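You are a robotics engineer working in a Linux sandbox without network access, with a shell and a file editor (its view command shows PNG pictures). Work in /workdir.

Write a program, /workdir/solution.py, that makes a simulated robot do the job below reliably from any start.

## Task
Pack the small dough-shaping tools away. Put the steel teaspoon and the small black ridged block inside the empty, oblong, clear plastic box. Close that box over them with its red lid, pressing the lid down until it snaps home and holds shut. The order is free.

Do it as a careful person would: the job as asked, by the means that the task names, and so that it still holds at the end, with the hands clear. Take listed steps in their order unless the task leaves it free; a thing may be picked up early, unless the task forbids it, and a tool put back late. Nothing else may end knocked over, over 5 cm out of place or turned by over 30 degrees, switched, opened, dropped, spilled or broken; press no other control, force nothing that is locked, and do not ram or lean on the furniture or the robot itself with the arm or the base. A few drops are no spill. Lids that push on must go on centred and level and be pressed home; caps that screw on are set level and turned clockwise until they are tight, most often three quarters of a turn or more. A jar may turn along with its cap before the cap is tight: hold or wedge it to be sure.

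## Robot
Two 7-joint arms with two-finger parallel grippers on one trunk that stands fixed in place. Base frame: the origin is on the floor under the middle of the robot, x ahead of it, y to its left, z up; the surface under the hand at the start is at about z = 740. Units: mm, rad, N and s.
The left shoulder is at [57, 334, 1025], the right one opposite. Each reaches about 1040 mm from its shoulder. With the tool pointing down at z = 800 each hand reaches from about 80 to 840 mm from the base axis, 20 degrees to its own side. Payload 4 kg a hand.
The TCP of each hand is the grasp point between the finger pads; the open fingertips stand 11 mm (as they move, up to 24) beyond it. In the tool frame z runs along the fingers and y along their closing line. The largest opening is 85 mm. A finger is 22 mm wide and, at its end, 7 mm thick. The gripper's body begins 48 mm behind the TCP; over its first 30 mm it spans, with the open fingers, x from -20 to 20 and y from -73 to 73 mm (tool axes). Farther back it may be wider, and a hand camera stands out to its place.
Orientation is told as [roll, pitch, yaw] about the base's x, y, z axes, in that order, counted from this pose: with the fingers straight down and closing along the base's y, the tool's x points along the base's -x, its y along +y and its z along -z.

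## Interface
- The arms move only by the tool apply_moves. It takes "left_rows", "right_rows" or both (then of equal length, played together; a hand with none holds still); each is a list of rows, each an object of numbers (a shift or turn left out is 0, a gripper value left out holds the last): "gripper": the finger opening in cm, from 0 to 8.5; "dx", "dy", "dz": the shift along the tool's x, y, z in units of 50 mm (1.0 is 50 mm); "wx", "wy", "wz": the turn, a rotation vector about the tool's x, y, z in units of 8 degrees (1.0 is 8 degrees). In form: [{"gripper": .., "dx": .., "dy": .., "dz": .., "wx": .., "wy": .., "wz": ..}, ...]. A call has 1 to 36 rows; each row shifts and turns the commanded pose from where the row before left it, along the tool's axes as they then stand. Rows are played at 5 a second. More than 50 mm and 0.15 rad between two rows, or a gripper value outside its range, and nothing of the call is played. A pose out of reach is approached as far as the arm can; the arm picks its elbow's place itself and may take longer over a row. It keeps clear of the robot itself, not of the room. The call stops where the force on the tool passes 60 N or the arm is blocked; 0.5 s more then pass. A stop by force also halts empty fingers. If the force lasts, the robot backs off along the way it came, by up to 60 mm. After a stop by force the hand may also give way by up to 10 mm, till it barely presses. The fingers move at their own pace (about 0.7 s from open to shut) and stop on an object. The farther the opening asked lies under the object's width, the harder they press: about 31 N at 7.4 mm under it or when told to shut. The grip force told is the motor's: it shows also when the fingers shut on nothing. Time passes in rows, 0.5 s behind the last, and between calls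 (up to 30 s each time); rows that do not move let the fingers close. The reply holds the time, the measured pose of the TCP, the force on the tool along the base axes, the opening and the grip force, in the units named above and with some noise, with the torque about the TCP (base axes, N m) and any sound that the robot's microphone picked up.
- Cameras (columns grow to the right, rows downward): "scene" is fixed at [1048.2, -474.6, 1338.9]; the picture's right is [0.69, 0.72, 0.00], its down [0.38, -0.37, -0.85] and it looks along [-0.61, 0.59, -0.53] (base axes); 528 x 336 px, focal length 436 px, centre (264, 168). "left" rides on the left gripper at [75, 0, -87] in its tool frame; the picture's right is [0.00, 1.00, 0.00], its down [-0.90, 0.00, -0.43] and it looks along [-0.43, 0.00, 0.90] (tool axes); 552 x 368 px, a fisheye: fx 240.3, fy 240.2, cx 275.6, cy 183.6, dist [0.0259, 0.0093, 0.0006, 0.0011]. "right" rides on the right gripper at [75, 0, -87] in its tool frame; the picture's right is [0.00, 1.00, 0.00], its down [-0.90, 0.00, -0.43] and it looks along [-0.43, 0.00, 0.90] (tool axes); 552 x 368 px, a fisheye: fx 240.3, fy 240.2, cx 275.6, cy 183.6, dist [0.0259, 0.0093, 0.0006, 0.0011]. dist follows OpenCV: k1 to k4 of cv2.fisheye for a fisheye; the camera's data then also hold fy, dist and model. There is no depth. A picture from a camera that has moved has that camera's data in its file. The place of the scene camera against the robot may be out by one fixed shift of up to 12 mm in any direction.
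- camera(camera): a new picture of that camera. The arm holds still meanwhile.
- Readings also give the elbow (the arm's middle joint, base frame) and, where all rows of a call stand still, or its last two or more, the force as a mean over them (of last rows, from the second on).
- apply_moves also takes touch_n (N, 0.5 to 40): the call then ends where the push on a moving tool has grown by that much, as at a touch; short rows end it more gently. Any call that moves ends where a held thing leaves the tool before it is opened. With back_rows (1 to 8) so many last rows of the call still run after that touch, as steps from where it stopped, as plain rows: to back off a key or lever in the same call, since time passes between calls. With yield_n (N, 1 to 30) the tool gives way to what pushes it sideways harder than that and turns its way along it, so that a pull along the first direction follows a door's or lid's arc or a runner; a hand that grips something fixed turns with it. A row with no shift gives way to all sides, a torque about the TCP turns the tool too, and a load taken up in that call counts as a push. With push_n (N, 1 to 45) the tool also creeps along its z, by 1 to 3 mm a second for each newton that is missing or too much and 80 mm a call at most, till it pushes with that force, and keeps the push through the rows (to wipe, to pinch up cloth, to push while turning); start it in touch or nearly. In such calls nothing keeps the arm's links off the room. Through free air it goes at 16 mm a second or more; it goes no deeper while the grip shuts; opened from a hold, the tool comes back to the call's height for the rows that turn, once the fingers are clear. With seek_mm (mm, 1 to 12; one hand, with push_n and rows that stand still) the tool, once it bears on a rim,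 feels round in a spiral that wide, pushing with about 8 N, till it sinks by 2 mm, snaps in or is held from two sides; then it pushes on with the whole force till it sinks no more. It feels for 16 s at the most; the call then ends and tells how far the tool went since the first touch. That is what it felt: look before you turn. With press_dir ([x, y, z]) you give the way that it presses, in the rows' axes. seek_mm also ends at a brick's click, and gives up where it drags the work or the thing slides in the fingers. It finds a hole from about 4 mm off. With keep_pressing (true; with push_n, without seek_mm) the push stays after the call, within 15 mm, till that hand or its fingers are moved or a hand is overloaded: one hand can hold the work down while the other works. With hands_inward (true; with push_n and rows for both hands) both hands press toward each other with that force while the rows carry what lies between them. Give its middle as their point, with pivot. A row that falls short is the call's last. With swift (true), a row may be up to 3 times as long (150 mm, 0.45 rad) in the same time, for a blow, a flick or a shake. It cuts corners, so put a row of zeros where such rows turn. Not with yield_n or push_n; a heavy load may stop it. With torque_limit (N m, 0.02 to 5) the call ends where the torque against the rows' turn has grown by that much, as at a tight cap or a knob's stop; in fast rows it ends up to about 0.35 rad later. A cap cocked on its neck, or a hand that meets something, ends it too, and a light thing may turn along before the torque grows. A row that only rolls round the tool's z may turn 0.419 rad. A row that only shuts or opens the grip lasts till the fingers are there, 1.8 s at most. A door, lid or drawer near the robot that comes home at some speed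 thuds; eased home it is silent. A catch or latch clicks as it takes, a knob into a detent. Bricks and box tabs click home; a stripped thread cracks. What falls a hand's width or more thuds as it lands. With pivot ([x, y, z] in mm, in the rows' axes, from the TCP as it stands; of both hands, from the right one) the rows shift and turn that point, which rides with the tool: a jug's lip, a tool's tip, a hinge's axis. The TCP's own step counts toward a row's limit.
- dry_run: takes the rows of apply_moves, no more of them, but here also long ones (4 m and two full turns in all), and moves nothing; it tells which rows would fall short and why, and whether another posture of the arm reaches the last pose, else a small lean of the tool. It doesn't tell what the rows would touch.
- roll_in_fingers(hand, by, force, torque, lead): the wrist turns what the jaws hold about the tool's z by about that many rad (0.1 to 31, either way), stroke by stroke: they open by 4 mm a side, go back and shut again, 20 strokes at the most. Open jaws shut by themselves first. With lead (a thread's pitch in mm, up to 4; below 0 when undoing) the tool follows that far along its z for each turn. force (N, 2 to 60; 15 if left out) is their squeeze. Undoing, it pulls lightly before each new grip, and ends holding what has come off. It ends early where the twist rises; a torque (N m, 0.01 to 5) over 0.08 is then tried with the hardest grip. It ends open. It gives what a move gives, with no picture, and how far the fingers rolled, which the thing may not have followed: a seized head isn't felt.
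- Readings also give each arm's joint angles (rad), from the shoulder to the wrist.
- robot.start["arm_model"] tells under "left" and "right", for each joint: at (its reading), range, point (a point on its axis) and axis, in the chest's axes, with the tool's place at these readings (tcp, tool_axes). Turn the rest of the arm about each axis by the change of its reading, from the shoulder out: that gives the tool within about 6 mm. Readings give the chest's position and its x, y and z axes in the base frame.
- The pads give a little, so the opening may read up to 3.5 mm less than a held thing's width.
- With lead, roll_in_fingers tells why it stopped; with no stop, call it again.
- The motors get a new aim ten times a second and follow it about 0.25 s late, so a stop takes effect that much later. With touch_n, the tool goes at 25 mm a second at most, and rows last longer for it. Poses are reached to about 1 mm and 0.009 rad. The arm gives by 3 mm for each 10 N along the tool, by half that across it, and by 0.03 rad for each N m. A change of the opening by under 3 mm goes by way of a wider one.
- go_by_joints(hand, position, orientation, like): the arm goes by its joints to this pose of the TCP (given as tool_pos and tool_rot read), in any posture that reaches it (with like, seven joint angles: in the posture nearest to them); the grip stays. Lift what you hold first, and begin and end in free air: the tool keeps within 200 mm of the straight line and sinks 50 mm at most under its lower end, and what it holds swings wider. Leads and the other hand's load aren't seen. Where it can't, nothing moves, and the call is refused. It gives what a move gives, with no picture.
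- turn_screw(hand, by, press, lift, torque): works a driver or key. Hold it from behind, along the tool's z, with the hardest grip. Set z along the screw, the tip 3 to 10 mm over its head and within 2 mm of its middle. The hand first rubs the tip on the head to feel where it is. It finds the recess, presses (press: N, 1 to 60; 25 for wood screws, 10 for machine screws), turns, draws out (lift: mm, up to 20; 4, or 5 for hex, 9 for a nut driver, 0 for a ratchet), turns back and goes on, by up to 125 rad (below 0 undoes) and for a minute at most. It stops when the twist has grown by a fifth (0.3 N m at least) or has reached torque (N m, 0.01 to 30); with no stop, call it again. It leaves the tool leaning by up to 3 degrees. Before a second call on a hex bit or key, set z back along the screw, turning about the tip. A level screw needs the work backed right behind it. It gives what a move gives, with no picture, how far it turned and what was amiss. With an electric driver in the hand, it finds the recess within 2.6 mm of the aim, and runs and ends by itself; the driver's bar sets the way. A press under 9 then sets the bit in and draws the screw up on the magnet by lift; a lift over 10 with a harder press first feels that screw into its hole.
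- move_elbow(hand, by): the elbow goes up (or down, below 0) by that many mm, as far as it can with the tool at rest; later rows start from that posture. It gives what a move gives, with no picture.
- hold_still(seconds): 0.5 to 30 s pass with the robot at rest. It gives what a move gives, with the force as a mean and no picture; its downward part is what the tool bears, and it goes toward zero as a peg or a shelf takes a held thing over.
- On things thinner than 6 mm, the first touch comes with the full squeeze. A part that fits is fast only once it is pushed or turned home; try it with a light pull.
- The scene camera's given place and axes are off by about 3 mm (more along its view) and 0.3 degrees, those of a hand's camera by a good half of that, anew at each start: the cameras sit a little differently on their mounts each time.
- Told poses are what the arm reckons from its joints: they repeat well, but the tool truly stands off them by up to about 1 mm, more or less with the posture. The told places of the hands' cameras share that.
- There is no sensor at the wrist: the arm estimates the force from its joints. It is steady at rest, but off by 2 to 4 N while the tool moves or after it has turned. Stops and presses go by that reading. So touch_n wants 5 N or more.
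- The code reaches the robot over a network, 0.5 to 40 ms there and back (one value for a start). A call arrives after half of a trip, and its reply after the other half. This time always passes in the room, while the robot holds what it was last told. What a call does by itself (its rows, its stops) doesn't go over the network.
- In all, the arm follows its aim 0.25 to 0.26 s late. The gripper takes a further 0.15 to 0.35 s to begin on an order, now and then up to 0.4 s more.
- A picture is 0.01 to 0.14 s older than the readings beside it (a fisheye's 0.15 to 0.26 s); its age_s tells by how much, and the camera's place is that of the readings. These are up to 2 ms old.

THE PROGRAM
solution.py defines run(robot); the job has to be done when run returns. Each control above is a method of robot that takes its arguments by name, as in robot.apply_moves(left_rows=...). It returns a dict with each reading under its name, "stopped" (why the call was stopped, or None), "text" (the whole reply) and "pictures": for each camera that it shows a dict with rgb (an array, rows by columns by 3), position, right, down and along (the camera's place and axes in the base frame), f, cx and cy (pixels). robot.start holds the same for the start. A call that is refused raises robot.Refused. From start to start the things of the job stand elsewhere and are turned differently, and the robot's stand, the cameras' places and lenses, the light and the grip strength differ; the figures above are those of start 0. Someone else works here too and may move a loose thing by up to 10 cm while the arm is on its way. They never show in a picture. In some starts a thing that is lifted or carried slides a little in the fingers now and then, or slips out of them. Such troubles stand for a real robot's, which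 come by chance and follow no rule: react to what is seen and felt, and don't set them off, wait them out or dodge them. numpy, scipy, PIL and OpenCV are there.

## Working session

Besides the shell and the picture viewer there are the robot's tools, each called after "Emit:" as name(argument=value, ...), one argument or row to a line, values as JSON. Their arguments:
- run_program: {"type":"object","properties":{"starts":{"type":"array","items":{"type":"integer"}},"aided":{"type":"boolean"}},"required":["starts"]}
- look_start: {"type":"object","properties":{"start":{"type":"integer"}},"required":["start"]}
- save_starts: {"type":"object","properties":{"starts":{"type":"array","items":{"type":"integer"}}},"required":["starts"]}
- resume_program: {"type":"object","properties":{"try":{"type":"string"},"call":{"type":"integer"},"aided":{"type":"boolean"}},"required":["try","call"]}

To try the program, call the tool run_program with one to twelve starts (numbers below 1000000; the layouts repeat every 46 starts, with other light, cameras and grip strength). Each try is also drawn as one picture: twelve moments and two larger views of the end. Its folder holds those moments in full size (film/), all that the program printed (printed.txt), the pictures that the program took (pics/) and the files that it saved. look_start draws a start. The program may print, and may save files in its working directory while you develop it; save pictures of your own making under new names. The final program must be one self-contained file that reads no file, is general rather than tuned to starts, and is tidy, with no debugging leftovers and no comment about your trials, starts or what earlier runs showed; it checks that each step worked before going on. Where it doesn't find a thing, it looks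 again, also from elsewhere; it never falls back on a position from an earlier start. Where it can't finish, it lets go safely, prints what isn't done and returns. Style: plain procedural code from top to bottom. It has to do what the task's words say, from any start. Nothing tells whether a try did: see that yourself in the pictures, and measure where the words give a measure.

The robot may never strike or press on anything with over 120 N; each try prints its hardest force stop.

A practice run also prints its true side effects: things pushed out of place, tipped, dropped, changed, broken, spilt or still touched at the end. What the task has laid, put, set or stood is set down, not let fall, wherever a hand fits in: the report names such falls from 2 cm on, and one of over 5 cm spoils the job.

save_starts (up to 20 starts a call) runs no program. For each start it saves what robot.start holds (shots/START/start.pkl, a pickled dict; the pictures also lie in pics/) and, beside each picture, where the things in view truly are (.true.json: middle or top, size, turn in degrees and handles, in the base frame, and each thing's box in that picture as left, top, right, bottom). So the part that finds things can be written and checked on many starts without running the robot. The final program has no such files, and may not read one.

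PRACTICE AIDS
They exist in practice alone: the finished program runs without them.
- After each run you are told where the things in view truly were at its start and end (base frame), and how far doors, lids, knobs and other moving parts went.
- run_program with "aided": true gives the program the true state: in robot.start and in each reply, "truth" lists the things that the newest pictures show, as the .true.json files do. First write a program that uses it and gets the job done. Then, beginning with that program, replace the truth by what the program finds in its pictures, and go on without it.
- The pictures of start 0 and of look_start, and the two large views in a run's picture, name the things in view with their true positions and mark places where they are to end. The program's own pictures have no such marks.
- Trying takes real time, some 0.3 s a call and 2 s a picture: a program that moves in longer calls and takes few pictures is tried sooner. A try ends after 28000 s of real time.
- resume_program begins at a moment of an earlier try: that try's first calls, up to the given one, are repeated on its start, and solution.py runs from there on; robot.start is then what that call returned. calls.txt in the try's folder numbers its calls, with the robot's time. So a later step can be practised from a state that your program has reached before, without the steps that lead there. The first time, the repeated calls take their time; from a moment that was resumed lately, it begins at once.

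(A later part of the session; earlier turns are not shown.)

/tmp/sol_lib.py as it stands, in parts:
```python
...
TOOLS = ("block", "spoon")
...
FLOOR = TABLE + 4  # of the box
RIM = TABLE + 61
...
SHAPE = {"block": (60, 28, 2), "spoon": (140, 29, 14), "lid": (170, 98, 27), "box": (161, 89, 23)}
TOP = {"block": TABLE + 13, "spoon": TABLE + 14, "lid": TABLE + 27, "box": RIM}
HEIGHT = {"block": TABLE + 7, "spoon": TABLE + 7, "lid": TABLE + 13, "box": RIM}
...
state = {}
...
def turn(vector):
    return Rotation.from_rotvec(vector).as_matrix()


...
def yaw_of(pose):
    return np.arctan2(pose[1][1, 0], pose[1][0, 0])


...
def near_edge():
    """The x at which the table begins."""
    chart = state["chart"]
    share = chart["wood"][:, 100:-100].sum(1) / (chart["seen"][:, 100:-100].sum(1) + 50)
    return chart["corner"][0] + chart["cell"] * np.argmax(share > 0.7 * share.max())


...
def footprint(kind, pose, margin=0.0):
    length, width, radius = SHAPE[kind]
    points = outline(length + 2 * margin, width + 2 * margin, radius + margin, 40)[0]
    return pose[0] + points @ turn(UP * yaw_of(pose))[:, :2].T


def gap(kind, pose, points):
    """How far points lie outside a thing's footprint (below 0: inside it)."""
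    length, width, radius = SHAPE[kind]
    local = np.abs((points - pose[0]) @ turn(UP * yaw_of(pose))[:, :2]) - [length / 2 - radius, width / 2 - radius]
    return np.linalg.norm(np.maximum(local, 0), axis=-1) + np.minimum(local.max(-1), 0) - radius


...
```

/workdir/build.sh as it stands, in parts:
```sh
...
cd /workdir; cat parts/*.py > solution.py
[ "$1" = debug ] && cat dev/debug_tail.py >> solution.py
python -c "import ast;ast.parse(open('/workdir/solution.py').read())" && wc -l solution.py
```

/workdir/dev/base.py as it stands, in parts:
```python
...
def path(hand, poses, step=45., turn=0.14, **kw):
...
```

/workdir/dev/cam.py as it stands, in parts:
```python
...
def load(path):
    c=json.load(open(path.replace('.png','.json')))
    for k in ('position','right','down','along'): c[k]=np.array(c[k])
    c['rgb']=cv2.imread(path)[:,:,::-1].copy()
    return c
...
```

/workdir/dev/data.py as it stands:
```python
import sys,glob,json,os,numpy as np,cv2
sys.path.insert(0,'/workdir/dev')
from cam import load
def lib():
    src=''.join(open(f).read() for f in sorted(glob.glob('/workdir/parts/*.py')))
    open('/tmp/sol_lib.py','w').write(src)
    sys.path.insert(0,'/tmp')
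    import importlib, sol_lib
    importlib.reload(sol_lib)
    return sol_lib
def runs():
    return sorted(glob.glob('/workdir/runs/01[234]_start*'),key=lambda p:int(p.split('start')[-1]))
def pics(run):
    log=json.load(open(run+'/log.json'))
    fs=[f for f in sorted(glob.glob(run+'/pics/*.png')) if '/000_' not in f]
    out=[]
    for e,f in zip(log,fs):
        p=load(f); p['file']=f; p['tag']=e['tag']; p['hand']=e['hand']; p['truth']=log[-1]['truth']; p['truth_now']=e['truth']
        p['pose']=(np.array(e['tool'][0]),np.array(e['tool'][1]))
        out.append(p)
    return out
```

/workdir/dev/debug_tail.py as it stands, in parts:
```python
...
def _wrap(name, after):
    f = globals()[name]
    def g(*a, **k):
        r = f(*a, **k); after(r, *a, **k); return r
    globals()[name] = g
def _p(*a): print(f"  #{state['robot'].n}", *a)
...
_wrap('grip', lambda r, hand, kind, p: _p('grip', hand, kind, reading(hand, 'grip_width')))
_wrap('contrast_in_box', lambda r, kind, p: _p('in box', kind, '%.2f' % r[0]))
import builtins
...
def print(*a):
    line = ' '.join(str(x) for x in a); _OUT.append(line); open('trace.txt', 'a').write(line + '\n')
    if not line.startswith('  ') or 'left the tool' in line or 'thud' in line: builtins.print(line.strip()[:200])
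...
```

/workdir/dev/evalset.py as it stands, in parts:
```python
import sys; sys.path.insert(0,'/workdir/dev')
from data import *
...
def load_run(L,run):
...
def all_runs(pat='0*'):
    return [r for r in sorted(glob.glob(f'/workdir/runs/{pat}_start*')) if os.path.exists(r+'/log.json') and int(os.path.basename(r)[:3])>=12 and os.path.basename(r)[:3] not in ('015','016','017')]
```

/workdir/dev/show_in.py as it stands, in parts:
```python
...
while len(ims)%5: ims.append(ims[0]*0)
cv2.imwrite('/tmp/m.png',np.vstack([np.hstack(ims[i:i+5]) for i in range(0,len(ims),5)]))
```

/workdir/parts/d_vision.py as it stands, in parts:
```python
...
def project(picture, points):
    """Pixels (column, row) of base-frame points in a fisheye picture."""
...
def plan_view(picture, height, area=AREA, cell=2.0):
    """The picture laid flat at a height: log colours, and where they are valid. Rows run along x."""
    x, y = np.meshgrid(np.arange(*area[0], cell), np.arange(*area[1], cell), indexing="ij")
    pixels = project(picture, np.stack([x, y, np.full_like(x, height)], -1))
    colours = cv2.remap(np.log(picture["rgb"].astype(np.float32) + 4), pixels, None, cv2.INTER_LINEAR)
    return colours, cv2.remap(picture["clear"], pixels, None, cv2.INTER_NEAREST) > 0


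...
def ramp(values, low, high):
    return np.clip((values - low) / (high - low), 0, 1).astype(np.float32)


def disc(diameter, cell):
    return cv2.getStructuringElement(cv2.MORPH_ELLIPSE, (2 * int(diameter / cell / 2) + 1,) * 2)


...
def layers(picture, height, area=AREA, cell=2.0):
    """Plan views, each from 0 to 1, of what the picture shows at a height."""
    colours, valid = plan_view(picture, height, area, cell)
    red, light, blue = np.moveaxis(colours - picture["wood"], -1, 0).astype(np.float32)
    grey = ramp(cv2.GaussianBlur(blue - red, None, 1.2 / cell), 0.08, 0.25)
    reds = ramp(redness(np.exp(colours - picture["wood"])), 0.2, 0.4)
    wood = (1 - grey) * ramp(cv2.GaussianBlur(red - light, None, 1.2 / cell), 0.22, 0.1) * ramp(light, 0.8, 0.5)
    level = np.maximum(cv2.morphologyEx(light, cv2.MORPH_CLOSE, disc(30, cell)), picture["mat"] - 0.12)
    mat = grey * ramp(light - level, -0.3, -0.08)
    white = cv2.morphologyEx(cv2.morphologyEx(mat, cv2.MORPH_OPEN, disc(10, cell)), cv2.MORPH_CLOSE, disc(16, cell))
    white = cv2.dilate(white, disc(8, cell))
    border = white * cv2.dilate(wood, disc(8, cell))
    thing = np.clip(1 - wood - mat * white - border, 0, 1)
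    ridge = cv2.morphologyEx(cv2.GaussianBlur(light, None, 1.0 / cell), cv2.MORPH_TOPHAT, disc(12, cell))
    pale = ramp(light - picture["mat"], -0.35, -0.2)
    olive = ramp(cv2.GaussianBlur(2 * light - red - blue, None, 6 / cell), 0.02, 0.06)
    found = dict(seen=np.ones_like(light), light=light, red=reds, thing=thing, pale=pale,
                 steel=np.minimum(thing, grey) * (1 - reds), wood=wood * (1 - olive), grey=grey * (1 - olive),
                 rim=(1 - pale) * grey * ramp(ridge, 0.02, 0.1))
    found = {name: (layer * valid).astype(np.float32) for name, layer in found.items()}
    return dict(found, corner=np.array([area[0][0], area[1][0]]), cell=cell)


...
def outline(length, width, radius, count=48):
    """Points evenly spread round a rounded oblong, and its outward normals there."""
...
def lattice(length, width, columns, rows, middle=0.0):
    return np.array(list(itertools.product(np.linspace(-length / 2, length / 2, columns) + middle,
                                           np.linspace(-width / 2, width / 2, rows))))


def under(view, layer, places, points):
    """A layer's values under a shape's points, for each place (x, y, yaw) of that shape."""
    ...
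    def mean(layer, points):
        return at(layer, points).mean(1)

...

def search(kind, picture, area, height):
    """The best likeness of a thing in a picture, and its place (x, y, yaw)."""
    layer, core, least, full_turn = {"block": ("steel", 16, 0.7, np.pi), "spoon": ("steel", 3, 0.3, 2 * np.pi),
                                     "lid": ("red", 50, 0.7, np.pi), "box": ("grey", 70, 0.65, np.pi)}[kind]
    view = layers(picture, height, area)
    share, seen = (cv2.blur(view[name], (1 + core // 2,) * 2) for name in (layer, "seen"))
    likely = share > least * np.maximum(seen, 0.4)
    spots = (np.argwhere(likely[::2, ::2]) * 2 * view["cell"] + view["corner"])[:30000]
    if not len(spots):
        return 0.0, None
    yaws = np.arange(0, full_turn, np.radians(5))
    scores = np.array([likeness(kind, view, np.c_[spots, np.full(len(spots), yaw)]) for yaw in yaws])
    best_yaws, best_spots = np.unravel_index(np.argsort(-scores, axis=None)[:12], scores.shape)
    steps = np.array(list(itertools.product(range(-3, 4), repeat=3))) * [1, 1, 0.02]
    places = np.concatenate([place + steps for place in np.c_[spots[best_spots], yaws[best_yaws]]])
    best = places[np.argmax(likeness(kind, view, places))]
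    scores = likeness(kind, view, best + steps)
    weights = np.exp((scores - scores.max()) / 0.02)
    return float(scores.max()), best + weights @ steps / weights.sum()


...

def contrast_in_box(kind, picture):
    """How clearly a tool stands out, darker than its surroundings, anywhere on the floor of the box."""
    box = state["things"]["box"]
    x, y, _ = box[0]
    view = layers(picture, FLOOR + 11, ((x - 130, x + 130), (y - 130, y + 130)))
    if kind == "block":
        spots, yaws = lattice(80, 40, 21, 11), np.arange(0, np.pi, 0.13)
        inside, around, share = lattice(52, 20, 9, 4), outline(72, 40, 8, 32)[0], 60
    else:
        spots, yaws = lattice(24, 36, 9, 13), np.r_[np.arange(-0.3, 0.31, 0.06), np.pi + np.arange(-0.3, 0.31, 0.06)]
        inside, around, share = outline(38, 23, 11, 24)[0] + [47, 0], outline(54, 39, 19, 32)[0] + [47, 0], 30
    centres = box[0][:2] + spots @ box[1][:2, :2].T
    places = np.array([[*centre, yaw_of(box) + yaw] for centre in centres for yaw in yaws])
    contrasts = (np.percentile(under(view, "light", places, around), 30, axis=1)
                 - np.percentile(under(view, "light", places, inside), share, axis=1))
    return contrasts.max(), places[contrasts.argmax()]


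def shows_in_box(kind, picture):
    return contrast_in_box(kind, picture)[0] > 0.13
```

```bash
cd /workdir && grep -h "in box block" -B0 runs/026_start1[13]/trace.txt runs/023_start2/trace.txt; cat > dev/show_crop.py <<'EOF'
# usage: show_crop.py kind run:n ...  plan-view crop in the true frame of the thing
import sys; sys.path.insert(0,'/workdir/dev')
from evalset import *
L=lib(); ims=[]; kind=sys.argv[1]; cache={}
for a in sys.argv[2:]:
    run,n=a.split(':'); run=run.replace('_','_start')
    if run not in cache: cache[run]=list(load_run(L,'/workdir/runs/'+run))
    p=[p for p in cache[run] if p['n']==int(n)][0]
    t=p['truth'][kind]; c=np.r_[t['centre'][:2],755 if kind=='box' else t['centre'][2]]
    u,v=np.meshgrid(np.arange(-110,110,0.55),np.arange(70,-70,-0.55))
    pts=c+np.stack([u,v,0*u],-1)@L.turn(L.UP*np.radians(t['yaw'])).T
    px=L.project(p,pts); im=cv2.remap(p['rgb'][:,:,::-1].copy(),px,None,cv2.INTER_CUBIC)
    m=cv2.remap(p['clear'],px,None,cv2.INTER_NEAREST)==0; im[m]=im[m]*0.6+[40,0,0]
    cv2.drawMarker(im,(200,127),(0,255,0),0,6)
    cv2.putText(im,a,(3,12),0,0.4,(0,255,255)); ims.append(im)
while len(ims)%4: ims.append(ims[0]*0)
cv2.imwrite('/tmp/m.png',np.vstack([np.hstack(ims[i:i+4]) for i in range(0,len(ims),4)]))
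EOF
A=$(for r in 026_start11 026_start13 023_start2; do grep "in box block" runs/$r/trace.txt | awk -v r=${r/start/} '{print r":"substr($1,2)}'; done); python dev/show_crop.py box $A; cp /tmp/m.png /tmp/m1.png; python dev/show_crop.py spoon 026_6:16 026_6:34 026_6:36 026_6:65 026_6:67 026_6:69 026_15:35 026_15:56
```

```text
  #33 in box block 0.08
--
  #35 in box block 0.11
--
  #37 in box block 0.05
--
  #39 in box block 0.15
--
  #46 in box block 0.04
--
  #48 in box block 0.04
--
  #50 in box block 0.05
--
  #52 in box block 0.13
--
  #34 in box block 0.04
--
  #36 in box block 0.04
--
  #38 in box block 0.64
```

View /tmp/m1.png

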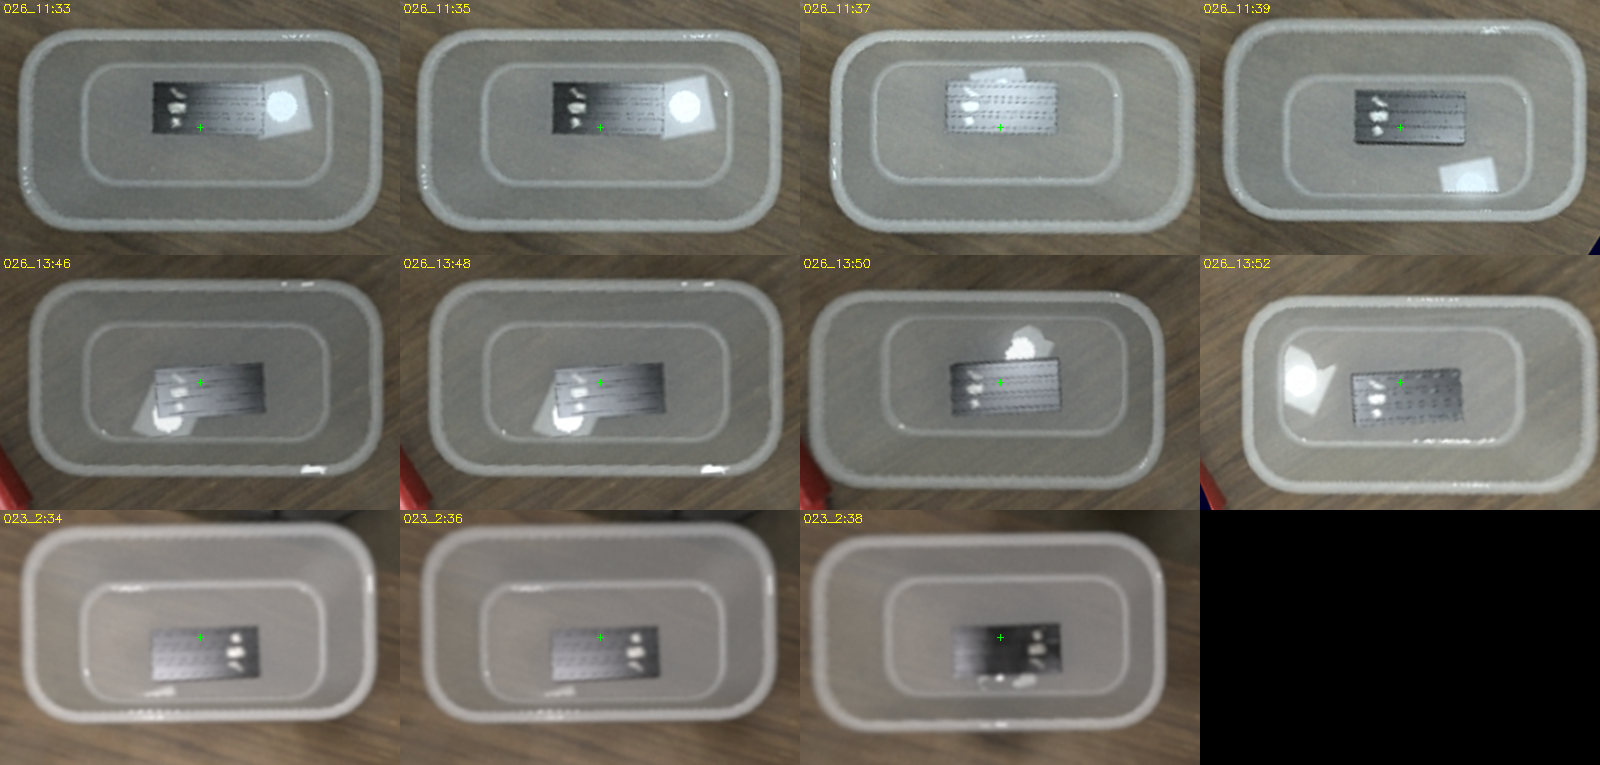

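View /tmp/m.png

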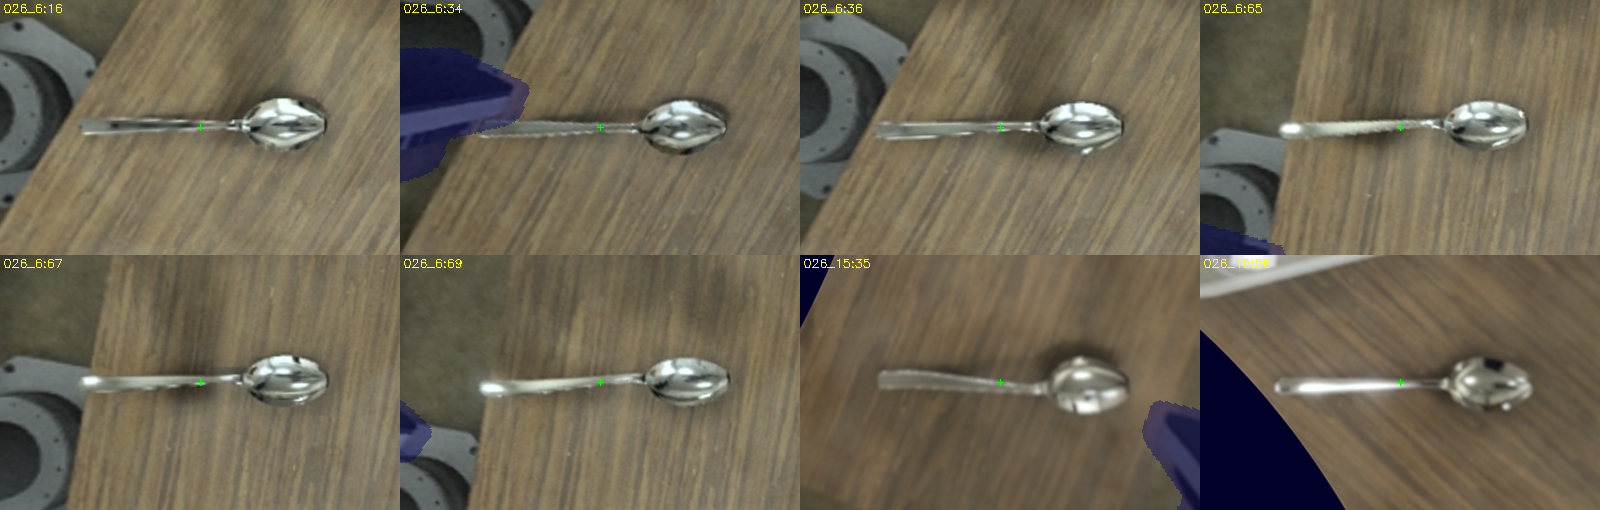

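```bash
cd /workdir && cat > /tmp/in2.py <<'EOF'
import sys; sys.path.insert(0,'/workdir/dev')
from evalset import *
from multiprocessing import Pool
import pickle
cv2.setNumThreads(1)
L=lib()
def job(r):
    out=[]
    for p in load_run(L,r):
        T=p['truth']
        if p['held'] or 'box' not in T or T['lid']['centre'][2]>780: continue
        t=T['box']; box=(np.r_[t['centre'][:2],801.],L.turn(L.UP*np.radians(t['yaw'])))
        if np.linalg.norm(p['position']-box[0])>240: continue
        x,y,_=box[0]
        if L.under(L.layers(p,L.RIM,((x-130,x+130),(y-130,y+130))),'seen',[np.r_[box[0][:2],L.yaw_of(box)]],L.outline(158,86,20)[0]).mean()<0.85: continue
        inside={k:bool(k in T and L.gap('box',box,np.array(T[k]['centre']))<0) or bool(p['things'] and k not in p['things']) for k in L.TOOLS}
        out.append(dict(p={k:v for k,v in p.items() if k not in('whole',)},box=box,inside=inside))
    return out[:14]
if __name__=='__main__':
    with Pool(2) as P: R=sum(P.map(job,all_runs(),1),[])
    pickle.dump(R,open('/tmp/IN.pkl','wb')); print(len(R))
EOF
python /tmp/in2.py
cat > /tmp/in3.py <<'EOF'
import sys; sys.path.insert(0,'/workdir/dev')
from evalset import *
from multiprocessing import Pool
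import pickle
cv2.setNumThreads(1)
L=lib(); R=pickle.load(open('/tmp/IN.pkl','rb'))
def score(kind,picture,box):
    x,y,_=box[0]; area=((x-110,x+110),(y-110,y+110))
    colours,valid=L.plan_view(picture,L.FLOOR+13,area,1.0)
    light=cv2.GaussianBlur(colours[...,1],None,0.8)
    view=dict(corner=np.array([x-110,y-110]),cell=1.0,gx=cv2.Sobel(light,-1,0,1)/8*valid,gy=cv2.Sobel(light,-1,1,0)/8*valid)
    view['gx']=view['gx'].astype(np.float32); view['gy']=view['gy'].astype(np.float32)
    if kind=='block':
        spots,yaws=L.lattice(80,44,41,23),np.arange(0,np.pi,0.05); pts,nor=L.outline(60,28,1,40)
    else:
        spots,yaws=L.lattice(24,40,13,21),np.r_[np.arange(-0.3,0.31,0.04),np.pi+np.arange(-0.3,0.31,0.04)]
        a=np.linspace(0,2*np.pi,32,endpoint=False); pts=np.c_[47+22*np.cos(a),14*np.sin(a)]; nor=np.c_[np.cos(a)/22,np.sin(a)/14]; nor/=np.linalg.norm(nor,axis=1)[:,None]
    centres=box[0][:2]+spots@box[1][:2,:2].T
    best=np.zeros(4)
    for yaw in L.yaw_of(box)+yaws:
        pl=np.c_[centres,np.full(len(centres),yaw)]; n=nor@L.turn(L.UP*yaw)[:2,:2].T
        gx,gy=L.under(view,'gx',pl,pts),L.under(view,'gy',pl,pts)
        across=np.abs(gx*n[:,0]+gy*n[:,1]); along=np.abs(gx*n[:,1]-gy*n[:,0])
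        s=[L.ramp(across-along,0.005,0.025).mean(1),L.ramp(across-along,0.01,0.04).mean(1),L.ramp(across-2*along,0.0,0.02).mean(1),L.ramp(across-0.5*along,0.01,0.04).mean(1)]
        best=np.maximum(best,[v.max() for v in s])
    return best
def job(i): return {k:score(k,R[i]['p'],R[i]['box']) for k in L.TOOLS}
if __name__=='__main__':
    with Pool(2) as P: C=P.map(job,range(len(R)))
    for j in range(4):
      print('--',j)
      for k,o in (L.TOOLS,L.TOOLS[::-1]):
        for a in (False,True):
            for b in (False,True):
                v=sorted(((round(float(c[k][j]),2),r['p']['run'][:3]+'_'+r['p']['run'][9:]+':'+str(r['p']['n'])) for r,c in zip(R,C) if r['inside'][k]==a and r['inside'][o]==b),reverse=not a)
                print(k,'IN ' if a else 'out',o,'IN ' if b else 'out',len(v),' '.join(f'{x}({y})' for x,y in v[:5]),'med',v[len(v)//2][0])
EOF
time python /tmp/in3.py
```

```text
185
-- 0
block out spoon out 60 0.63(026_6:28) 0.63(023_3:65) 0.63(014_29:None) 0.62(023_3:44) 0.62(013_8:None) med 0.46
block out spoon IN  19 0.85(023_4:77) 0.85(023_4:67) 0.84(023_4:65) 0.83(023_4:79) 0.77(023_3:88) med 0.73
block IN  spoon out 24 0.65(022_12:32) 0.67(026_11:37) 0.72(026_13:66) 0.74(026_13:55) 0.76(026_13:48) med 0.85
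block IN  spoon IN  82 0.77(022_12:78) 0.77(023_2:70) 0.77(026_13:86) 0.78(022_12:50) 0.79(026_5:57) med 0.9
spoon out block out 60 0.81(013_16:None) 0.77(013_12:None) 0.73(013_15:None) 0.72(026_6:28) 0.7(026_6:59) med 0.45
spoon out block IN  24 0.72(026_11:35) 0.72(026_11:33) 0.64(019_0:32) 0.63(026_11:39) 0.63(018_0:32) med 0.5
spoon IN  block out 19 0.6(023_4:79) 0.62(023_4:65) 0.62(023_4:67) 0.62(023_4:77) 0.68(023_4:53) med 0.77
spoon IN  block IN  82 0.64(026_17:82) 0.64(026_9:79) 0.65(026_14:67) 0.66(023_2:75) 0.66(026_17:80) med 0.77
-- 1
block out spoon out 60 0.62(014_29:None) 0.59(013_8:None) 0.58(026_6:28) 0.56(023_3:44) 0.55(026_6:59) med 0.42
block out spoon IN  19 0.81(023_4:77) 0.81(023_4:65) 0.77(023_4:79) 0.77(023_4:67) 0.71(026_6:86) med 0.67
block IN  spoon out 24 0.6(022_12:32) 0.64(026_11:37) 0.65(026_13:55) 0.65(026_13:66) 0.68(026_13:52) med 0.77
block IN  spoon IN  82 0.67(026_11:58) 0.68(022_12:50) 0.7(026_13:86) 0.72(022_12:78) 0.74(022_12:64) med 0.88
spoon out block out 60 0.67(013_16:None) 0.66(013_12:None) 0.62(026_6:59) 0.59(026_6:28) 0.55(013_15:None) med 0.39
spoon out block IN  24 0.6(019_0:32) 0.6(018_0:32) 0.55(026_11:39) 0.54(026_11:35) 0.54(026_11:33) med 0.41
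spoon IN  block out 19 0.48(023_4:79) 0.5(023_4:77) 0.52(023_4:67) 0.53(023_4:65) 0.63(022_3:45) med 0.7
spoon IN  block IN  82 0.53(026_9:79) 0.55(026_11:58) 0.55(026_17:82) 0.57(026_14:67) 0.58(023_2:75) med 0.7
-- 2
block out spoon out 60 0.62(023_3:65) 0.62(013_8:None) 0.61(023_3:44) 0.61(014_29:None) 0.61(013_10:None) med 0.47
block out spoon IN  19 0.86(023_4:77) 0.83(023_4:65) 0.82(023_4:79) 0.81(023_4:67) 0.74(023_3:88) med 0.7
block IN  spoon out 24 0.63(022_12:32) 0.66(026_11:37) 0.66(026_13:55) 0.69(026_13:46) 0.7(026_13:48) med 0.8
block IN  spoon IN  82 0.71(026_13:86) 0.72(022_12:50) 0.73(022_25:79) 0.74(022_12:78) 0.74(023_2:70) med 0.85
spoon out block out 60 0.73(013_16:None) 0.67(026_6:28) 0.66(013_12:None) 0.62(026_6:59) 0.62(013_15:None) med 0.43
spoon out block IN  24 0.69(026_11:35) 0.63(026_11:33) 0.63(019_0:32) 0.61(018_0:32) 0.53(026_11:39) med 0.45
spoon IN  block out 19 0.5(023_4:79) 0.52(023_4:77) 0.53(023_4:67) 0.54(023_4:65) 0.62(023_3:101) med 0.68
spoon IN  block IN  82 0.52(026_8:88) 0.55(026_17:82) 0.56(023_2:75) 0.56(026_9:79) 0.57(023_2:73) med 0.66
-- 3
block out spoon out 60 0.64(014_29:None) 0.62(013_8:None) 0.61(026_6:28) 0.59(023_3:65) 0.58(026_6:59) med 0.45
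block out spoon IN  19 0.83(023_4:77) 0.82(023_4:65) 0.81(023_4:67) 0.79(023_4:79) 0.74(026_16:59) med 0.71
block IN  spoon out 24 0.63(022_12:32) 0.65(026_11:37) 0.67(026_13:66) 0.71(026_13:52) 0.74(026_13:48) med 0.8
block IN  spoon IN  82 0.73(026_11:58) 0.75(022_12:50) 0.75(023_2:70) 0.77(022_12:78) 0.78(019_0:55) med 0.92
spoon out block out 60 0.75(013_16:None) 0.73(013_12:None) 0.69(026_6:59) 0.68(026_6:28) 0.64(026_7:28) med 0.43
spoon out block IN  24 0.63(019_0:32) 0.62(026_11:33) 0.62(018_0:32) 0.61(026_11:39) 0.6(026_11:35) med 0.49
spoon IN  block out 19 0.58(023_4:79) 0.6(023_4:67) 0.62(023_4:65) 0.62(023_4:77) 0.66(023_4:53) med 0.76
spoon IN  block IN  82 0.64(026_17:82) 0.65(026_9:79) 0.67(026_14:67) 0.67(026_9:94) 0.68(022_12:50) med 0.79
real	0m14.295s
user	0m26.833s
sys	0m1.056s
```

```bash
cd /workdir && cat > /tmp/in4.py <<'EOF'
import sys; sys.path.insert(0,'/workdir/dev')
from evalset import *
import pickle
L=lib(); R=pickle.load(open('/tmp/IN.pkl','rb'))
want=['026_11:33','026_11:37','026_13:46','026_13:50','026_13:55','023_2:34','022_12:32','022_12:50','023_4:79','022_3:45','026_6:28','013_16:None','013_10:None','026_17:82','023_3:88']
ims=[]
for w in want:
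    r=[r for r in R if r['p']['run'][:3]+'_'+r['p']['run'][9:]+':'+str(r['p']['n'])==w][0]; p=r['p']; box=r['box']
    u,v=np.meshgrid(np.arange(-85,85,1.),np.arange(-50,50,1.))
    px=L.project(p,np.r_[box[0][:2],757]+np.stack([u,v,0*u],-1)@box[1].T)
    im=cv2.remap(p['rgb'],px,None,cv2.INTER_LINEAR); c=np.log(im.astype(np.float32)+4); c=cv2.GaussianBlur(c,None,1.2)
    c-=np.median(c[20:80,20:150].reshape(-1,3),axis=0)
    f=lambda v,lo,hi:cv2.cvtColor((np.clip((v-lo)/(hi-lo),0,1)*255).astype(np.uint8),cv2.COLOR_GRAY2BGR)
    g=np.log(im[...,1].astype(np.float32)+4)
    bh=cv2.morphologyEx(cv2.GaussianBlur(g,None,0.6),cv2.MORPH_BLACKHAT,L.disc(7,1))
    row=np.hstack([im[:,:,::-1],f(c[...,1],-0.4,0.4),f(c[...,2]-c[...,0],-0.15,0.15),f(c[...,2]+c[...,0]-2*c[...,1],-0.15,0.15),f(bh,0,0.2)]).copy(); cv2.putText(row,w,(2,10),0,0.35,(0,255,255)); ims.append(row)
ims.append(ims[0]*0)
cv2.imwrite('/tmp/m.png',np.hstack([np.vstack(ims[:8]),np.vstack(ims[8:])]))
EOF
python /tmp/in4.py
```

```text
(no output)
```

View /tmp/m.png

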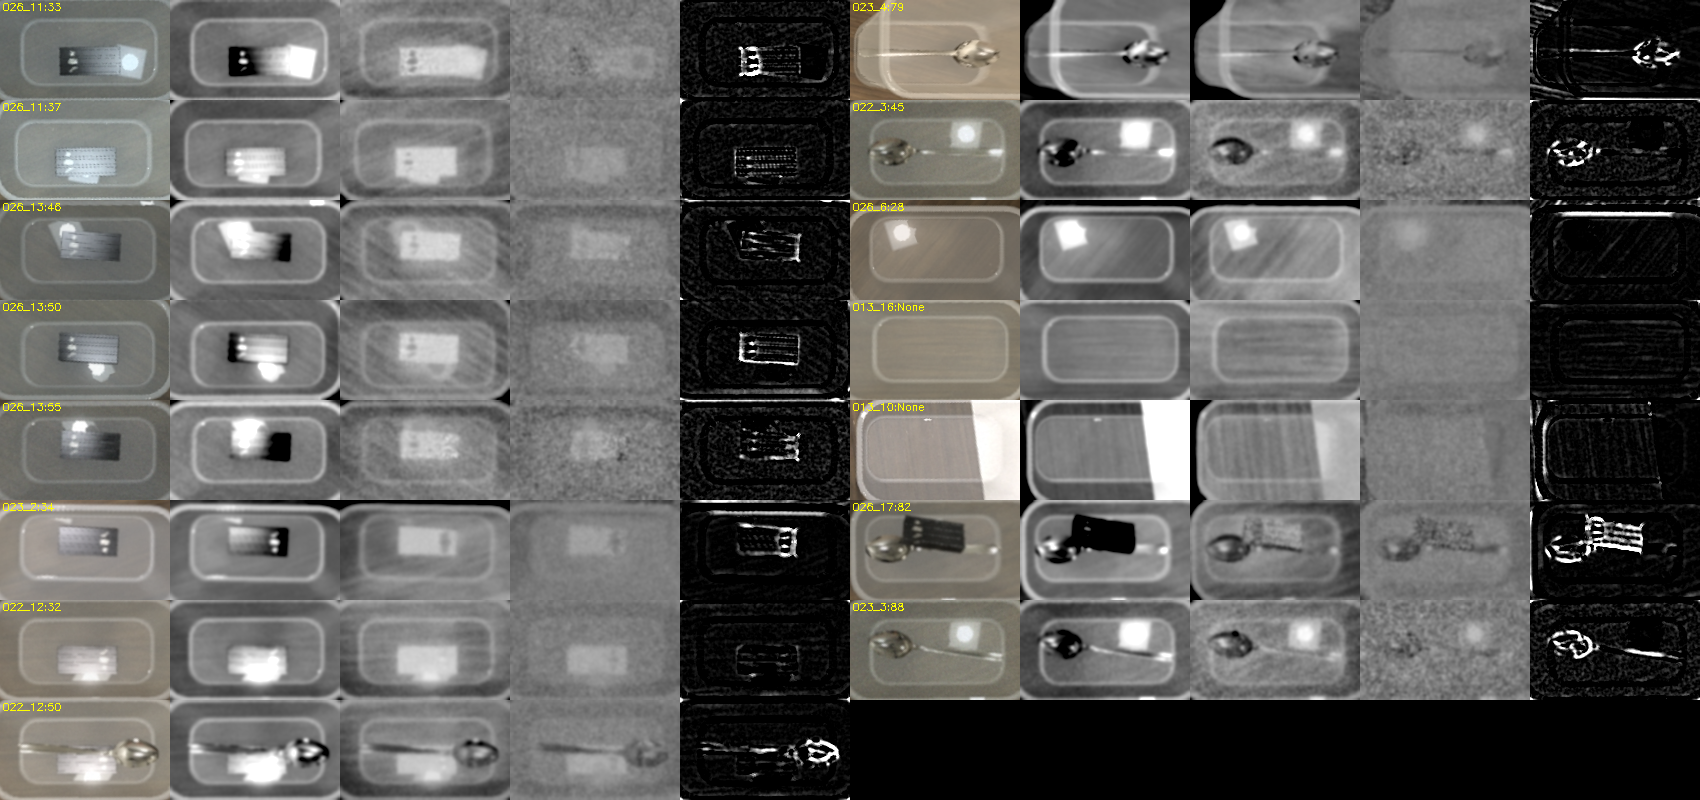

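```bash
cd /workdir && cat > /tmp/in5.py <<'EOF'
import sys; sys.path.insert(0,'/workdir/dev')
from evalset import *
from multiprocessing import Pool
import pickle
cv2.setNumThreads(1)
L=lib(); R=pickle.load(open('/tmp/IN.pkl','rb'))
def score(kind,picture,box):
    x,y,_=box[0]; area=((x-130,x+130),(y-130,y+130))
    colours,valid=L.plan_view(picture,L.FLOOR+12,area,1.0)
    red,light,blue=np.moveaxis(cv2.GaussianBlur(colours,None,0.7),-1,0)
    view=dict(corner=np.array([x-130,y-130]),cell=1.0)
    if kind=='block':
        spots,yaws=L.lattice(80,44,21,12),np.arange(0,np.pi,0.13); inside,around=L.lattice(52,20,9,4),L.outline(72,40,8,32)[0]
        b=cv2.GaussianBlur(blue-red,None,2); l=cv2.GaussianBlur(light,None,1.5)
        lv=np.median(l[100:160,100:160])
        sig=[b,b-0.1*l,b-0.2*l,b-0.15*np.minimum(l,np.median(l[70:190,70:190]))]
    else:
        spots,yaws=L.lattice(24,40,9,11),np.r_[np.arange(-0.3,0.31,0.1),np.pi+np.arange(-0.3,0.31,0.1)]; inside,around=L.lattice(32,18,7,4,48),L.outline(58,42,20,32)[0]+[48,0]
        bh=cv2.morphologyEx(light,cv2.MORPH_BLACKHAT,L.disc(7,1)); gr=cv2.morphologyEx(light,cv2.MORPH_GRADIENT,L.disc(5,1))
        sig=[cv2.GaussianBlur(bh,None,3),cv2.dilate(bh,L.disc(9,1)),gr,cv2.GaussianBlur(gr,None,2)]
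    centres=box[0][:2]+spots@box[1][:2,:2].T
    pl=np.array([[*c,L.yaw_of(box)+yaw] for c in centres for yaw in yaws]); out=[]
    for s in sig:
        view['s']=(s*valid).astype(np.float32)
        out.append((np.percentile(L.under(view,'s',pl,inside),25,axis=1)-np.percentile(L.under(view,'s',pl,around),60 if kind=='block' else 40,axis=1)).max())
    return out
def job(i): return {k:score(k,R[i]['p'],R[i]['box']) for k in L.TOOLS}
if __name__=='__main__':
    with Pool(2) as P: C=P.map(job,range(len(R)))
    for k,o in (L.TOOLS,L.TOOLS[::-1]):
      for j in range(4):
        print('--',j)
        for a in (False,True):
            for b in (False,True):
                v=sorted(((round(float(c[k][j]),3),r['p']['run'][:3]+'_'+r['p']['run'][9:]+':'+str(r['p']['n'])) for r,c in zip(R,C) if r['inside'][k]==a and r['inside'][o]==b),reverse=not a)
                print(k,'IN ' if a else 'out',o,'IN ' if b else 'out',len(v),' '.join(f'{x}({y})' for x,y in v[:5]),'med',v[len(v)//2][0])
EOF
time python /tmp/in5.py
```

```text
-- 0
block out spoon out 60 0.03(013_16:None) 0.028(013_8:None) 0.028(013_15:None) 0.023(026_7:28) 0.023(023_3:44) med 0.011
block out spoon IN  19 0.042(022_3:75) 0.038(026_6:86) 0.032(023_3:101) 0.027(022_3:47) 0.023(023_3:90) med 0.016
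block IN  spoon out 24 0.009(018_1:36) 0.013(019_1:42) 0.024(026_10:46) 0.03(023_2:38) 0.033(026_8:53) med 0.058
block IN  spoon IN  82 0.015(026_5:55) 0.019(023_4:96) 0.021(026_10:82) 0.023(026_10:65) 0.023(026_10:80) med 0.037
-- 1
block out spoon out 60 0.024(013_8:None) 0.023(026_6:59) 0.023(013_16:None) 0.022(026_6:28) 0.02(023_3:65) med 0.01
block out spoon IN  19 0.028(022_3:75) 0.024(023_3:101) 0.02(023_3:90) 0.017(023_3:88) 0.017(022_3:47) med 0.013
block IN  spoon out 24 0.039(019_1:42) 0.039(026_13:46) 0.041(026_13:48) 0.042(022_12:32) 0.044(026_13:55) med 0.064
block IN  spoon IN  82 0.018(023_25:65) 0.02(019_1:60) 0.025(019_1:65) 0.025(026_10:82) 0.029(023_4:112) med 0.05
-- 2
block out spoon out 60 0.044(014_25:None) 0.038(022_25:16) 0.033(023_25:16) 0.028(013_19:None) 0.024(014_29:None) med 0.01
block out spoon IN  19 0.018(023_4:53) 0.017(023_4:67) 0.017(023_4:65) 0.016(022_3:75) 0.015(026_16:45) med 0.012
block IN  spoon out 24 0.021(022_12:32) 0.027(026_13:48) 0.028(026_11:37) 0.03(026_13:50) 0.032(026_13:46) med 0.066
block IN  spoon IN  82 0.011(022_12:50) 0.03(023_25:65) 0.032(022_12:80) 0.035(019_1:60) 0.036(026_11:58) med 0.1
-- 3
block out spoon out 60 0.029(013_16:None) 0.028(014_25:None) 0.028(013_8:None) 0.025(013_15:None) 0.024(026_6:28) med 0.01
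block out spoon IN  19 0.032(023_3:101) 0.031(022_3:75) 0.027(022_3:47) 0.023(023_3:90) 0.019(022_3:45) med 0.015
block IN  spoon out 24 0.052(019_1:42) 0.06(026_13:55) 0.063(026_13:48) 0.064(018_1:36) 0.064(026_13:46) med 0.073
block IN  spoon IN  82 0.022(023_25:65) 0.027(019_1:60) 0.032(019_0:50) 0.032(019_0:55) 0.034(026_10:65) med 0.069
-- 0
spoon out block out 60 0.008(013_6:None) 0.006(023_3:44) 0.004(026_6:28) 0.004(026_10:16) 0.004(023_3:65) med 0.002
spoon out block IN  24 0.006(026_10:46) 0.005(026_7:53) 0.005(023_2:36) 0.005(023_2:34) 0.005(019_1:42) med 0.002
spoon IN  block out 19 0.035(026_17:33) 0.036(022_3:45) 0.04(022_3:58) 0.04(022_3:75) 0.041(026_6:86) med 0.044
spoon IN  block IN  82 0.033(026_17:64) 0.035(022_3:91) 0.035(026_15:106) 0.035(026_17:82) 0.036(023_3:133) med 0.062
-- 1
spoon out block out 60 0.041(013_6:None) 0.027(013_10:None) 0.022(023_3:44) 0.017(026_6:28) 0.016(026_6:59) med 0.007
spoon out block IN  24 0.036(026_10:46) 0.025(023_2:36) 0.022(023_2:34) 0.012(026_11:39) 0.012(019_1:42) med 0.007
spoon IN  block out 19 0.149(022_3:75) 0.165(026_15:75) 0.173(026_17:33) 0.179(023_4:77) 0.18(023_4:79) med 0.203
spoon IN  block IN  82 0.149(026_15:122) 0.156(026_17:80) 0.16(026_17:64) 0.162(022_3:107) 0.163(022_3:91) med 0.263
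-- 2
spoon out block out 60 0.153(013_12:None) 0.141(013_12:None) 0.138(026_6:59) 0.121(013_19:None) 0.106(026_9:17) med 0.015
spoon out block IN  24 0.128(019_0:32) 0.123(018_0:32) 0.09(026_11:33) 0.081(026_7:53) 0.066(026_11:35) med 0.013
spoon IN  block out 19 0.226(023_4:67) 0.229(022_3:45) 0.229(023_4:79) 0.234(023_3:88) 0.239(022_3:47) med 0.259
spoon IN  block IN  82 0.225(023_3:133) 0.239(022_3:127) 0.241(022_3:107) 0.241(022_3:119) 0.244(023_3:149) med 0.338
-- 3
spoon out block out 60 0.152(013_12:None) 0.138(013_12:None) 0.137(026_7:28) 0.131(026_10:16) 0.13(022_9:17) med 0.031
spoon out block IN  24 0.132(018_0:32) 0.126(019_0:32) 0.115(026_7:53) 0.088(026_11:33) 0.082(026_11:35) med 0.021
spoon IN  block out 19 0.235(023_4:79) 0.236(022_3:75) 0.237(023_3:88) 0.246(023_4:67) 0.247(023_4:77) med 0.259
spoon IN  block IN  82 0.22(023_3:133) 0.247(022_3:127) 0.249(023_3:151) 0.252(022_3:107) 0.255(022_3:119) med 0.348
real	0m10.146s
user	0m16.420s
sys	0m3.021s
```

```bash
cd /workdir && python - <<'EOF'
p='parts/d_vision.py'; s=open(p).read()
a=s.index('def contrast_in_box')
s=s[:a]+'''def shows_in_box(kind, picture):
    """Does a tool stand out anywhere on the floor of the box?

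    The block is darker or, where it gleams, bluer than the floor. The spoon's bowl is streaked.
    """
    box = state["things"]["box"]
    x, y, _ = box[0]
    colours, valid = plan_view(picture, FLOOR + 12, ((x - 130, x + 130), (y - 130, y + 130)), 1.0)
    red, light, blue = np.moveaxis(cv2.GaussianBlur(colours, None, 0.7), -1, 0)
    if kind == "block":
        signal = cv2.GaussianBlur(blue - red - 0.15 * np.minimum(light, np.median(light[70:190, 70:190])), None, 2)
        inside, around, least = lattice(52, 20, 9, 4), outline(72, 40, 8, 32)[0], 0.04
        spots, yaws = lattice(80, 44, 21, 12), np.arange(0, np.pi, 0.13)
    else:
        signal = cv2.dilate(cv2.morphologyEx(light, cv2.MORPH_BLACKHAT, disc(7, 1.0)), disc(9, 1.0))
        inside, around, least = lattice(32, 18, 7, 4, 48), outline(58, 42, 20, 32)[0] + [48, 0], 0.07
        spots, yaws = lattice(24, 40, 9, 11), np.add.outer([0, np.pi], np.linspace(-0.3, 0.3, 7)).ravel()
    view = dict(signal=(signal * valid).astype(np.float32), corner=np.array([x - 130, y - 130]), cell=1.0)
    places = [[*centre, yaw_of(box) + yaw] for centre in box[0][:2] + spots @ box[1][:2, :2].T for yaw in yaws]
    return np.max(np.percentile(under(view, "signal", places, inside), 25, axis=1)
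                  - np.percentile(under(view, "signal", places, around), 55, axis=1)) > least
'''
s=s.replace('''def search(kind, picture, area, height):''','''def blank_the_known(view, picture, height):
    """Take the floor, the box and the lid out of a plan view, so that a tool right beside them shows."""
    cells = np.moveaxis(np.indices(view["seen"].shape), 0, -1) * view["cell"] + view["corner"]
    points = np.dstack([cells, np.full(view["seen"].shape, height)])
    sights = (picture["position"] - points) / (picture["position"][2] - height)
    unknown = points[..., 0] > near_edge() - 6
    for kind in {"box", "lid"} & set(state["things"]):
        for level in np.linspace(0, TOP[kind] - height, 4):
            taper = 0.14 * (RIM - height - level) if kind == "box" else 0.0
            unknown &= gap(kind, state["things"][kind], points + sights * level) > 4 - taper
    view["thing"] *= unknown
    view["steel"] *= unknown


def search(kind, picture, area, height):''')
s=s.replace('''    view = layers(picture, height, area)
    share, seen''','''    view = layers(picture, height, area)
    if kind in TOOLS and state["things"]:
        blank_the_known(view, picture, height)
    share, seen''')
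s=s.replace("light=light, ","")
open(p,'w').write(s)
p='dev/debug_tail.py'; s=open(p).read()
s=s.replace("_wrap('contrast_in_box', lambda r, kind, p: _p('in box', kind, '%.2f' % r[0]))","_wrap('shows_in_box', lambda r, kind, p: _p('in box', kind, r))")
open(p,'w').write(s)
EOF
cat > dev/t_tool.py <<'EOF'
import sys,time; sys.path.insert(0,'/workdir/dev')
from evalset import *
from multiprocessing import Pool
import pickle
cv2.setNumThreads(1)
L=lib()
def job(r):
    out=[]; P=list(load_run(L,r)); edge=P[5]['truth']['lid']['centre'][0]-178 if 'lid' in P[5]['truth'] else P[-1]['truth']['lid']['centre'][0]-178
    L.near_edge=lambda:edge
    for p in P[:40]:
        T=p['truth']
        if p['held'] or not p['things'] or len(T)<4 or T['lid']['centre'][2]>780: continue
        L.state['things']={k:(np.r_[T[k]['centre'][:2],L.HEIGHT[k]],L.turn(L.UP*np.radians(T[k]['yaw']))) for k in ('box','lid')}
        for k in L.TOOLS:
            c=np.array(T[k]['centre']); inside=L.gap('box',L.state['things']['box'],c)<0 or k not in p['things']
            d=np.linalg.norm(p['position']-c)
            if d>320: continue
            area=((c[0]-220,c[0]+220),(c[1]-220,c[1]+220))
            sc,pl=L.search(k,p,area,747.); m=360 if k=='spoon' else 180
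            e=np.full(3,999.) if pl is None else np.r_[(pl[:2]-c[:2])@L.turn(L.UP*np.radians(T[k]['yaw']))[:2,:2],(np.degrees(pl[2])-T[k]['yaw']+m/2)%m-m/2]
            seen=L.under(L.layers(p,747.,area),'seen',[np.r_[c[:2],np.radians(T[k]['yaw'])]],L.outline(L.SHAPE[k][0]+30,60,14)[0]).mean()
            out.append(dict(id=p['run'][:3]+'_'+p['run'][9:]+':'+str(p['n']),k=k,sc=sc,e=e,inside=inside,d=d,seen=seen))
    return out
if __name__=='__main__':
    with Pool(2) as P: R=sum(P.map(job,all_runs(*sys.argv[1:]),1),[])
    for k in L.TOOLS:
        Q=[r for r in R if r['k']==k]; ok=lambda r:np.hypot(*r['e'][:2])<14 and abs(r['e'][2])<15
        f=lambda r:f"{r['id']} {r['sc']:.2f} {np.round(r['e'],0)}"
        print(k,len(Q),'false top:',' | '.join(f(r) for r in sorted((r for r in Q if not ok(r) or r['inside']),key=lambda r:-r['sc'])[:5]))
        C=[r for r in Q if not r['inside'] and r['d']<225 and r['seen']>0.98]
        print('  close low:',' | '.join(f(r) for r in sorted(C,key=lambda r:r['sc'])[:6]))
        E=np.array([r['e'] for r in C if ok(r)]); print('  n',len(C),'mean',E.mean(0).round(1),'sd',E.std(0).round(1),'max',np.abs(E).max(0).round(1))
EOF
time python dev/t_tool.py '02[36]'; for r in runs/02[36]_*; do grep -A2 "grip .* \(block\|spoon\)" $r/trace.txt | grep "spot box" | awk 'NR%2==0' | grep -o "None\|err.*truez" | tr '\n' ' '; done
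```

```text
block 160 false top: 023_2:51 0.66 [-109.  112.  -37.] | 026_7:28 0.65 [  50. -203.  -16.] | 026_16:28 0.64 [211. 109.   5.] | 026_16:16 0.64 [139.  86.   1.] | 026_7:34 0.63 [  50. -206.   16.]
  close low: 023_3:67 0.87 [ 2.  1. -5.] | 023_3:46 0.87 [ 1.  2. -4.] | 023_3:103 0.87 [ 2.  2. -5.] | 026_6:63 0.89 [-0. -0. -4.] | 026_6:32 0.89 [-1. -1. -4.] | 026_6:88 0.89 [ 0. -1. -5.]
  n 47 mean [ 0.2 -0.1 -1. ] sd [1.3 1.3 2.8] max [3.  2.9 6. ]
spoon 152 false top: 023_3:116 0.66 [ 37. 181. -31.] | 026_14:67 0.61 [-126.  133. -168.] | 023_3:151 0.60 [ 99. 152. 146.] | 026_6:117 0.59 [ -90. -109.  129.] | 026_13:86 0.59 [ -92.  102. -140.]
  close low: 023_3:17 0.71 [ 2. -2.  1.] | 026_6:16 0.77 [-4.  1. -0.] | 026_13:69 0.85 [1. 3. 1.] | 026_5:35 0.87 [ 3. -0.  0.] | 026_8:34 0.88 [ 2.  1. -0.] | 026_6:36 0.88 [-4.  0.  1.]
  n 34 mean [1.4 0.2 0. ] sd [2.  1.4 1.2] max [5.3 3.4 2.6]
err [ 0.7 -0.1] 0.8 truez err [-0.8  0.7] 0.7 truez err [ 1.7 -2.5] -0.1 truez err [2.1 0.9] -0.0 truez err [-1.2 -1.3] -0.6 truez err [1.8 0.2] -0.4 truez err [-1.  2.] 0.5 truez err [0.3 0.5] 0.4 truez err [ 2.1 -2. ] 0.6 truez err [2.4 1.9] 0.3 truez err [0.3 0.3] -0.2 truez err [-0.5 -3.1] -0.2 truez err [0.7 2.8] -0.1 truez err [-2.3  1.1] 0.5 truez err [0.9 0.9] 0.2 truez err [-0.2 -0.5] -0.0 truez err [-0.1 -0. ] 0.1 truez err [0.2 1.8] -0.2 truez err [-0.6 -3.2] -0.3 truez err [ 2.6 -0.6] -0.4 truez err [-0.6  1. ] -0.3 truez err [-1.2  0.8] -0.4 truez err [ 0.6 -1. ] 0.1 truez err [-0.4  0. ] 0.3 truez err [-0.8 -0.5] 0.2 truez err [-0.8 -0. ] 0.2 truez err [-1.8  2.1] 0.3 truez err [-1.1  2.5] -0.6 truez err [0.1 2.7] -0.5 truez err [ 1.8 -0.1] -0.2 truez err [ 0.2 -2. ] -0.2 truez err [-1.3  0.4] 0.2 truez err [ 1.1 -0.5] 0.3 truez 
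real	0m17.553s
user	0m31.789s
sys	0m2.817s
```

```bash
cd /workdir && cat > dev/show_find.py <<'EOF'
# usage: show_find.py kind run:n ...  picture with best search hit + steel/thing layers
import sys; sys.path.insert(0,'/workdir/dev')
from evalset import *
L=lib(); ims=[]; kind=sys.argv[1]
for a in sys.argv[2:]:
    if a in L.SHAPE: kind=a; continue
    run,n=a.split(':'); P=list(load_run(L,'/workdir/runs/'+run.replace('_','_start'))); p=[p for p in P if p['n']==int(n)][0]; T=p['truth']
    L.near_edge=lambda:P[5]['truth']['lid']['centre'][0]-178
    L.state['things']={k:(np.r_[T[k]['centre'][:2],L.HEIGHT[k]],L.turn(L.UP*np.radians(T[k]['yaw']))) for k in ('box','lid')}
    c=T[kind]['centre']; area=((c[0]-220,c[0]+220),(c[1]-220,c[1]+220))
    sc,pl=L.search(kind,p,area,747.); v=L.layers(p,747.,area); L.blank_the_known(v,p,747.)
    col=(np.exp(L.plan_view(p,747.,area)[0])-4).clip(0,255).astype(np.uint8)[:,:,::-1].copy()
    for q in L.footprint(kind,(np.r_[pl[:2],747],L.turn(L.UP*pl[2]))): cv2.circle(col,(int((q[1]-area[1][0])/2),int((q[0]-area[0][0])/2)),0,(0,255,0))
    lay=(np.dstack([v['seen']*0.3,v['steel'],v['thing']])*255).astype(np.uint8)
    im=cv2.resize(np.hstack([col,lay]),None,fx=1.2,fy=1.2); cv2.putText(im,f'{a} {kind} {sc:.2f}',(3,12),0,0.4,(0,255,255)); ims.append(im)
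while len(ims)%3: ims.append(ims[0]*0)
cv2.imwrite('/tmp/m.png',np.vstack([np.hstack(ims[i:i+3]) for i in range(0,len(ims),3)]))
EOF
python dev/show_find.py spoon 023_3:116 026_14:67 026_6:117 026_13:86 023_3:17 026_6:16 block 023_2:51 026_7:28 026_16:28
```

```text
(no output)
```

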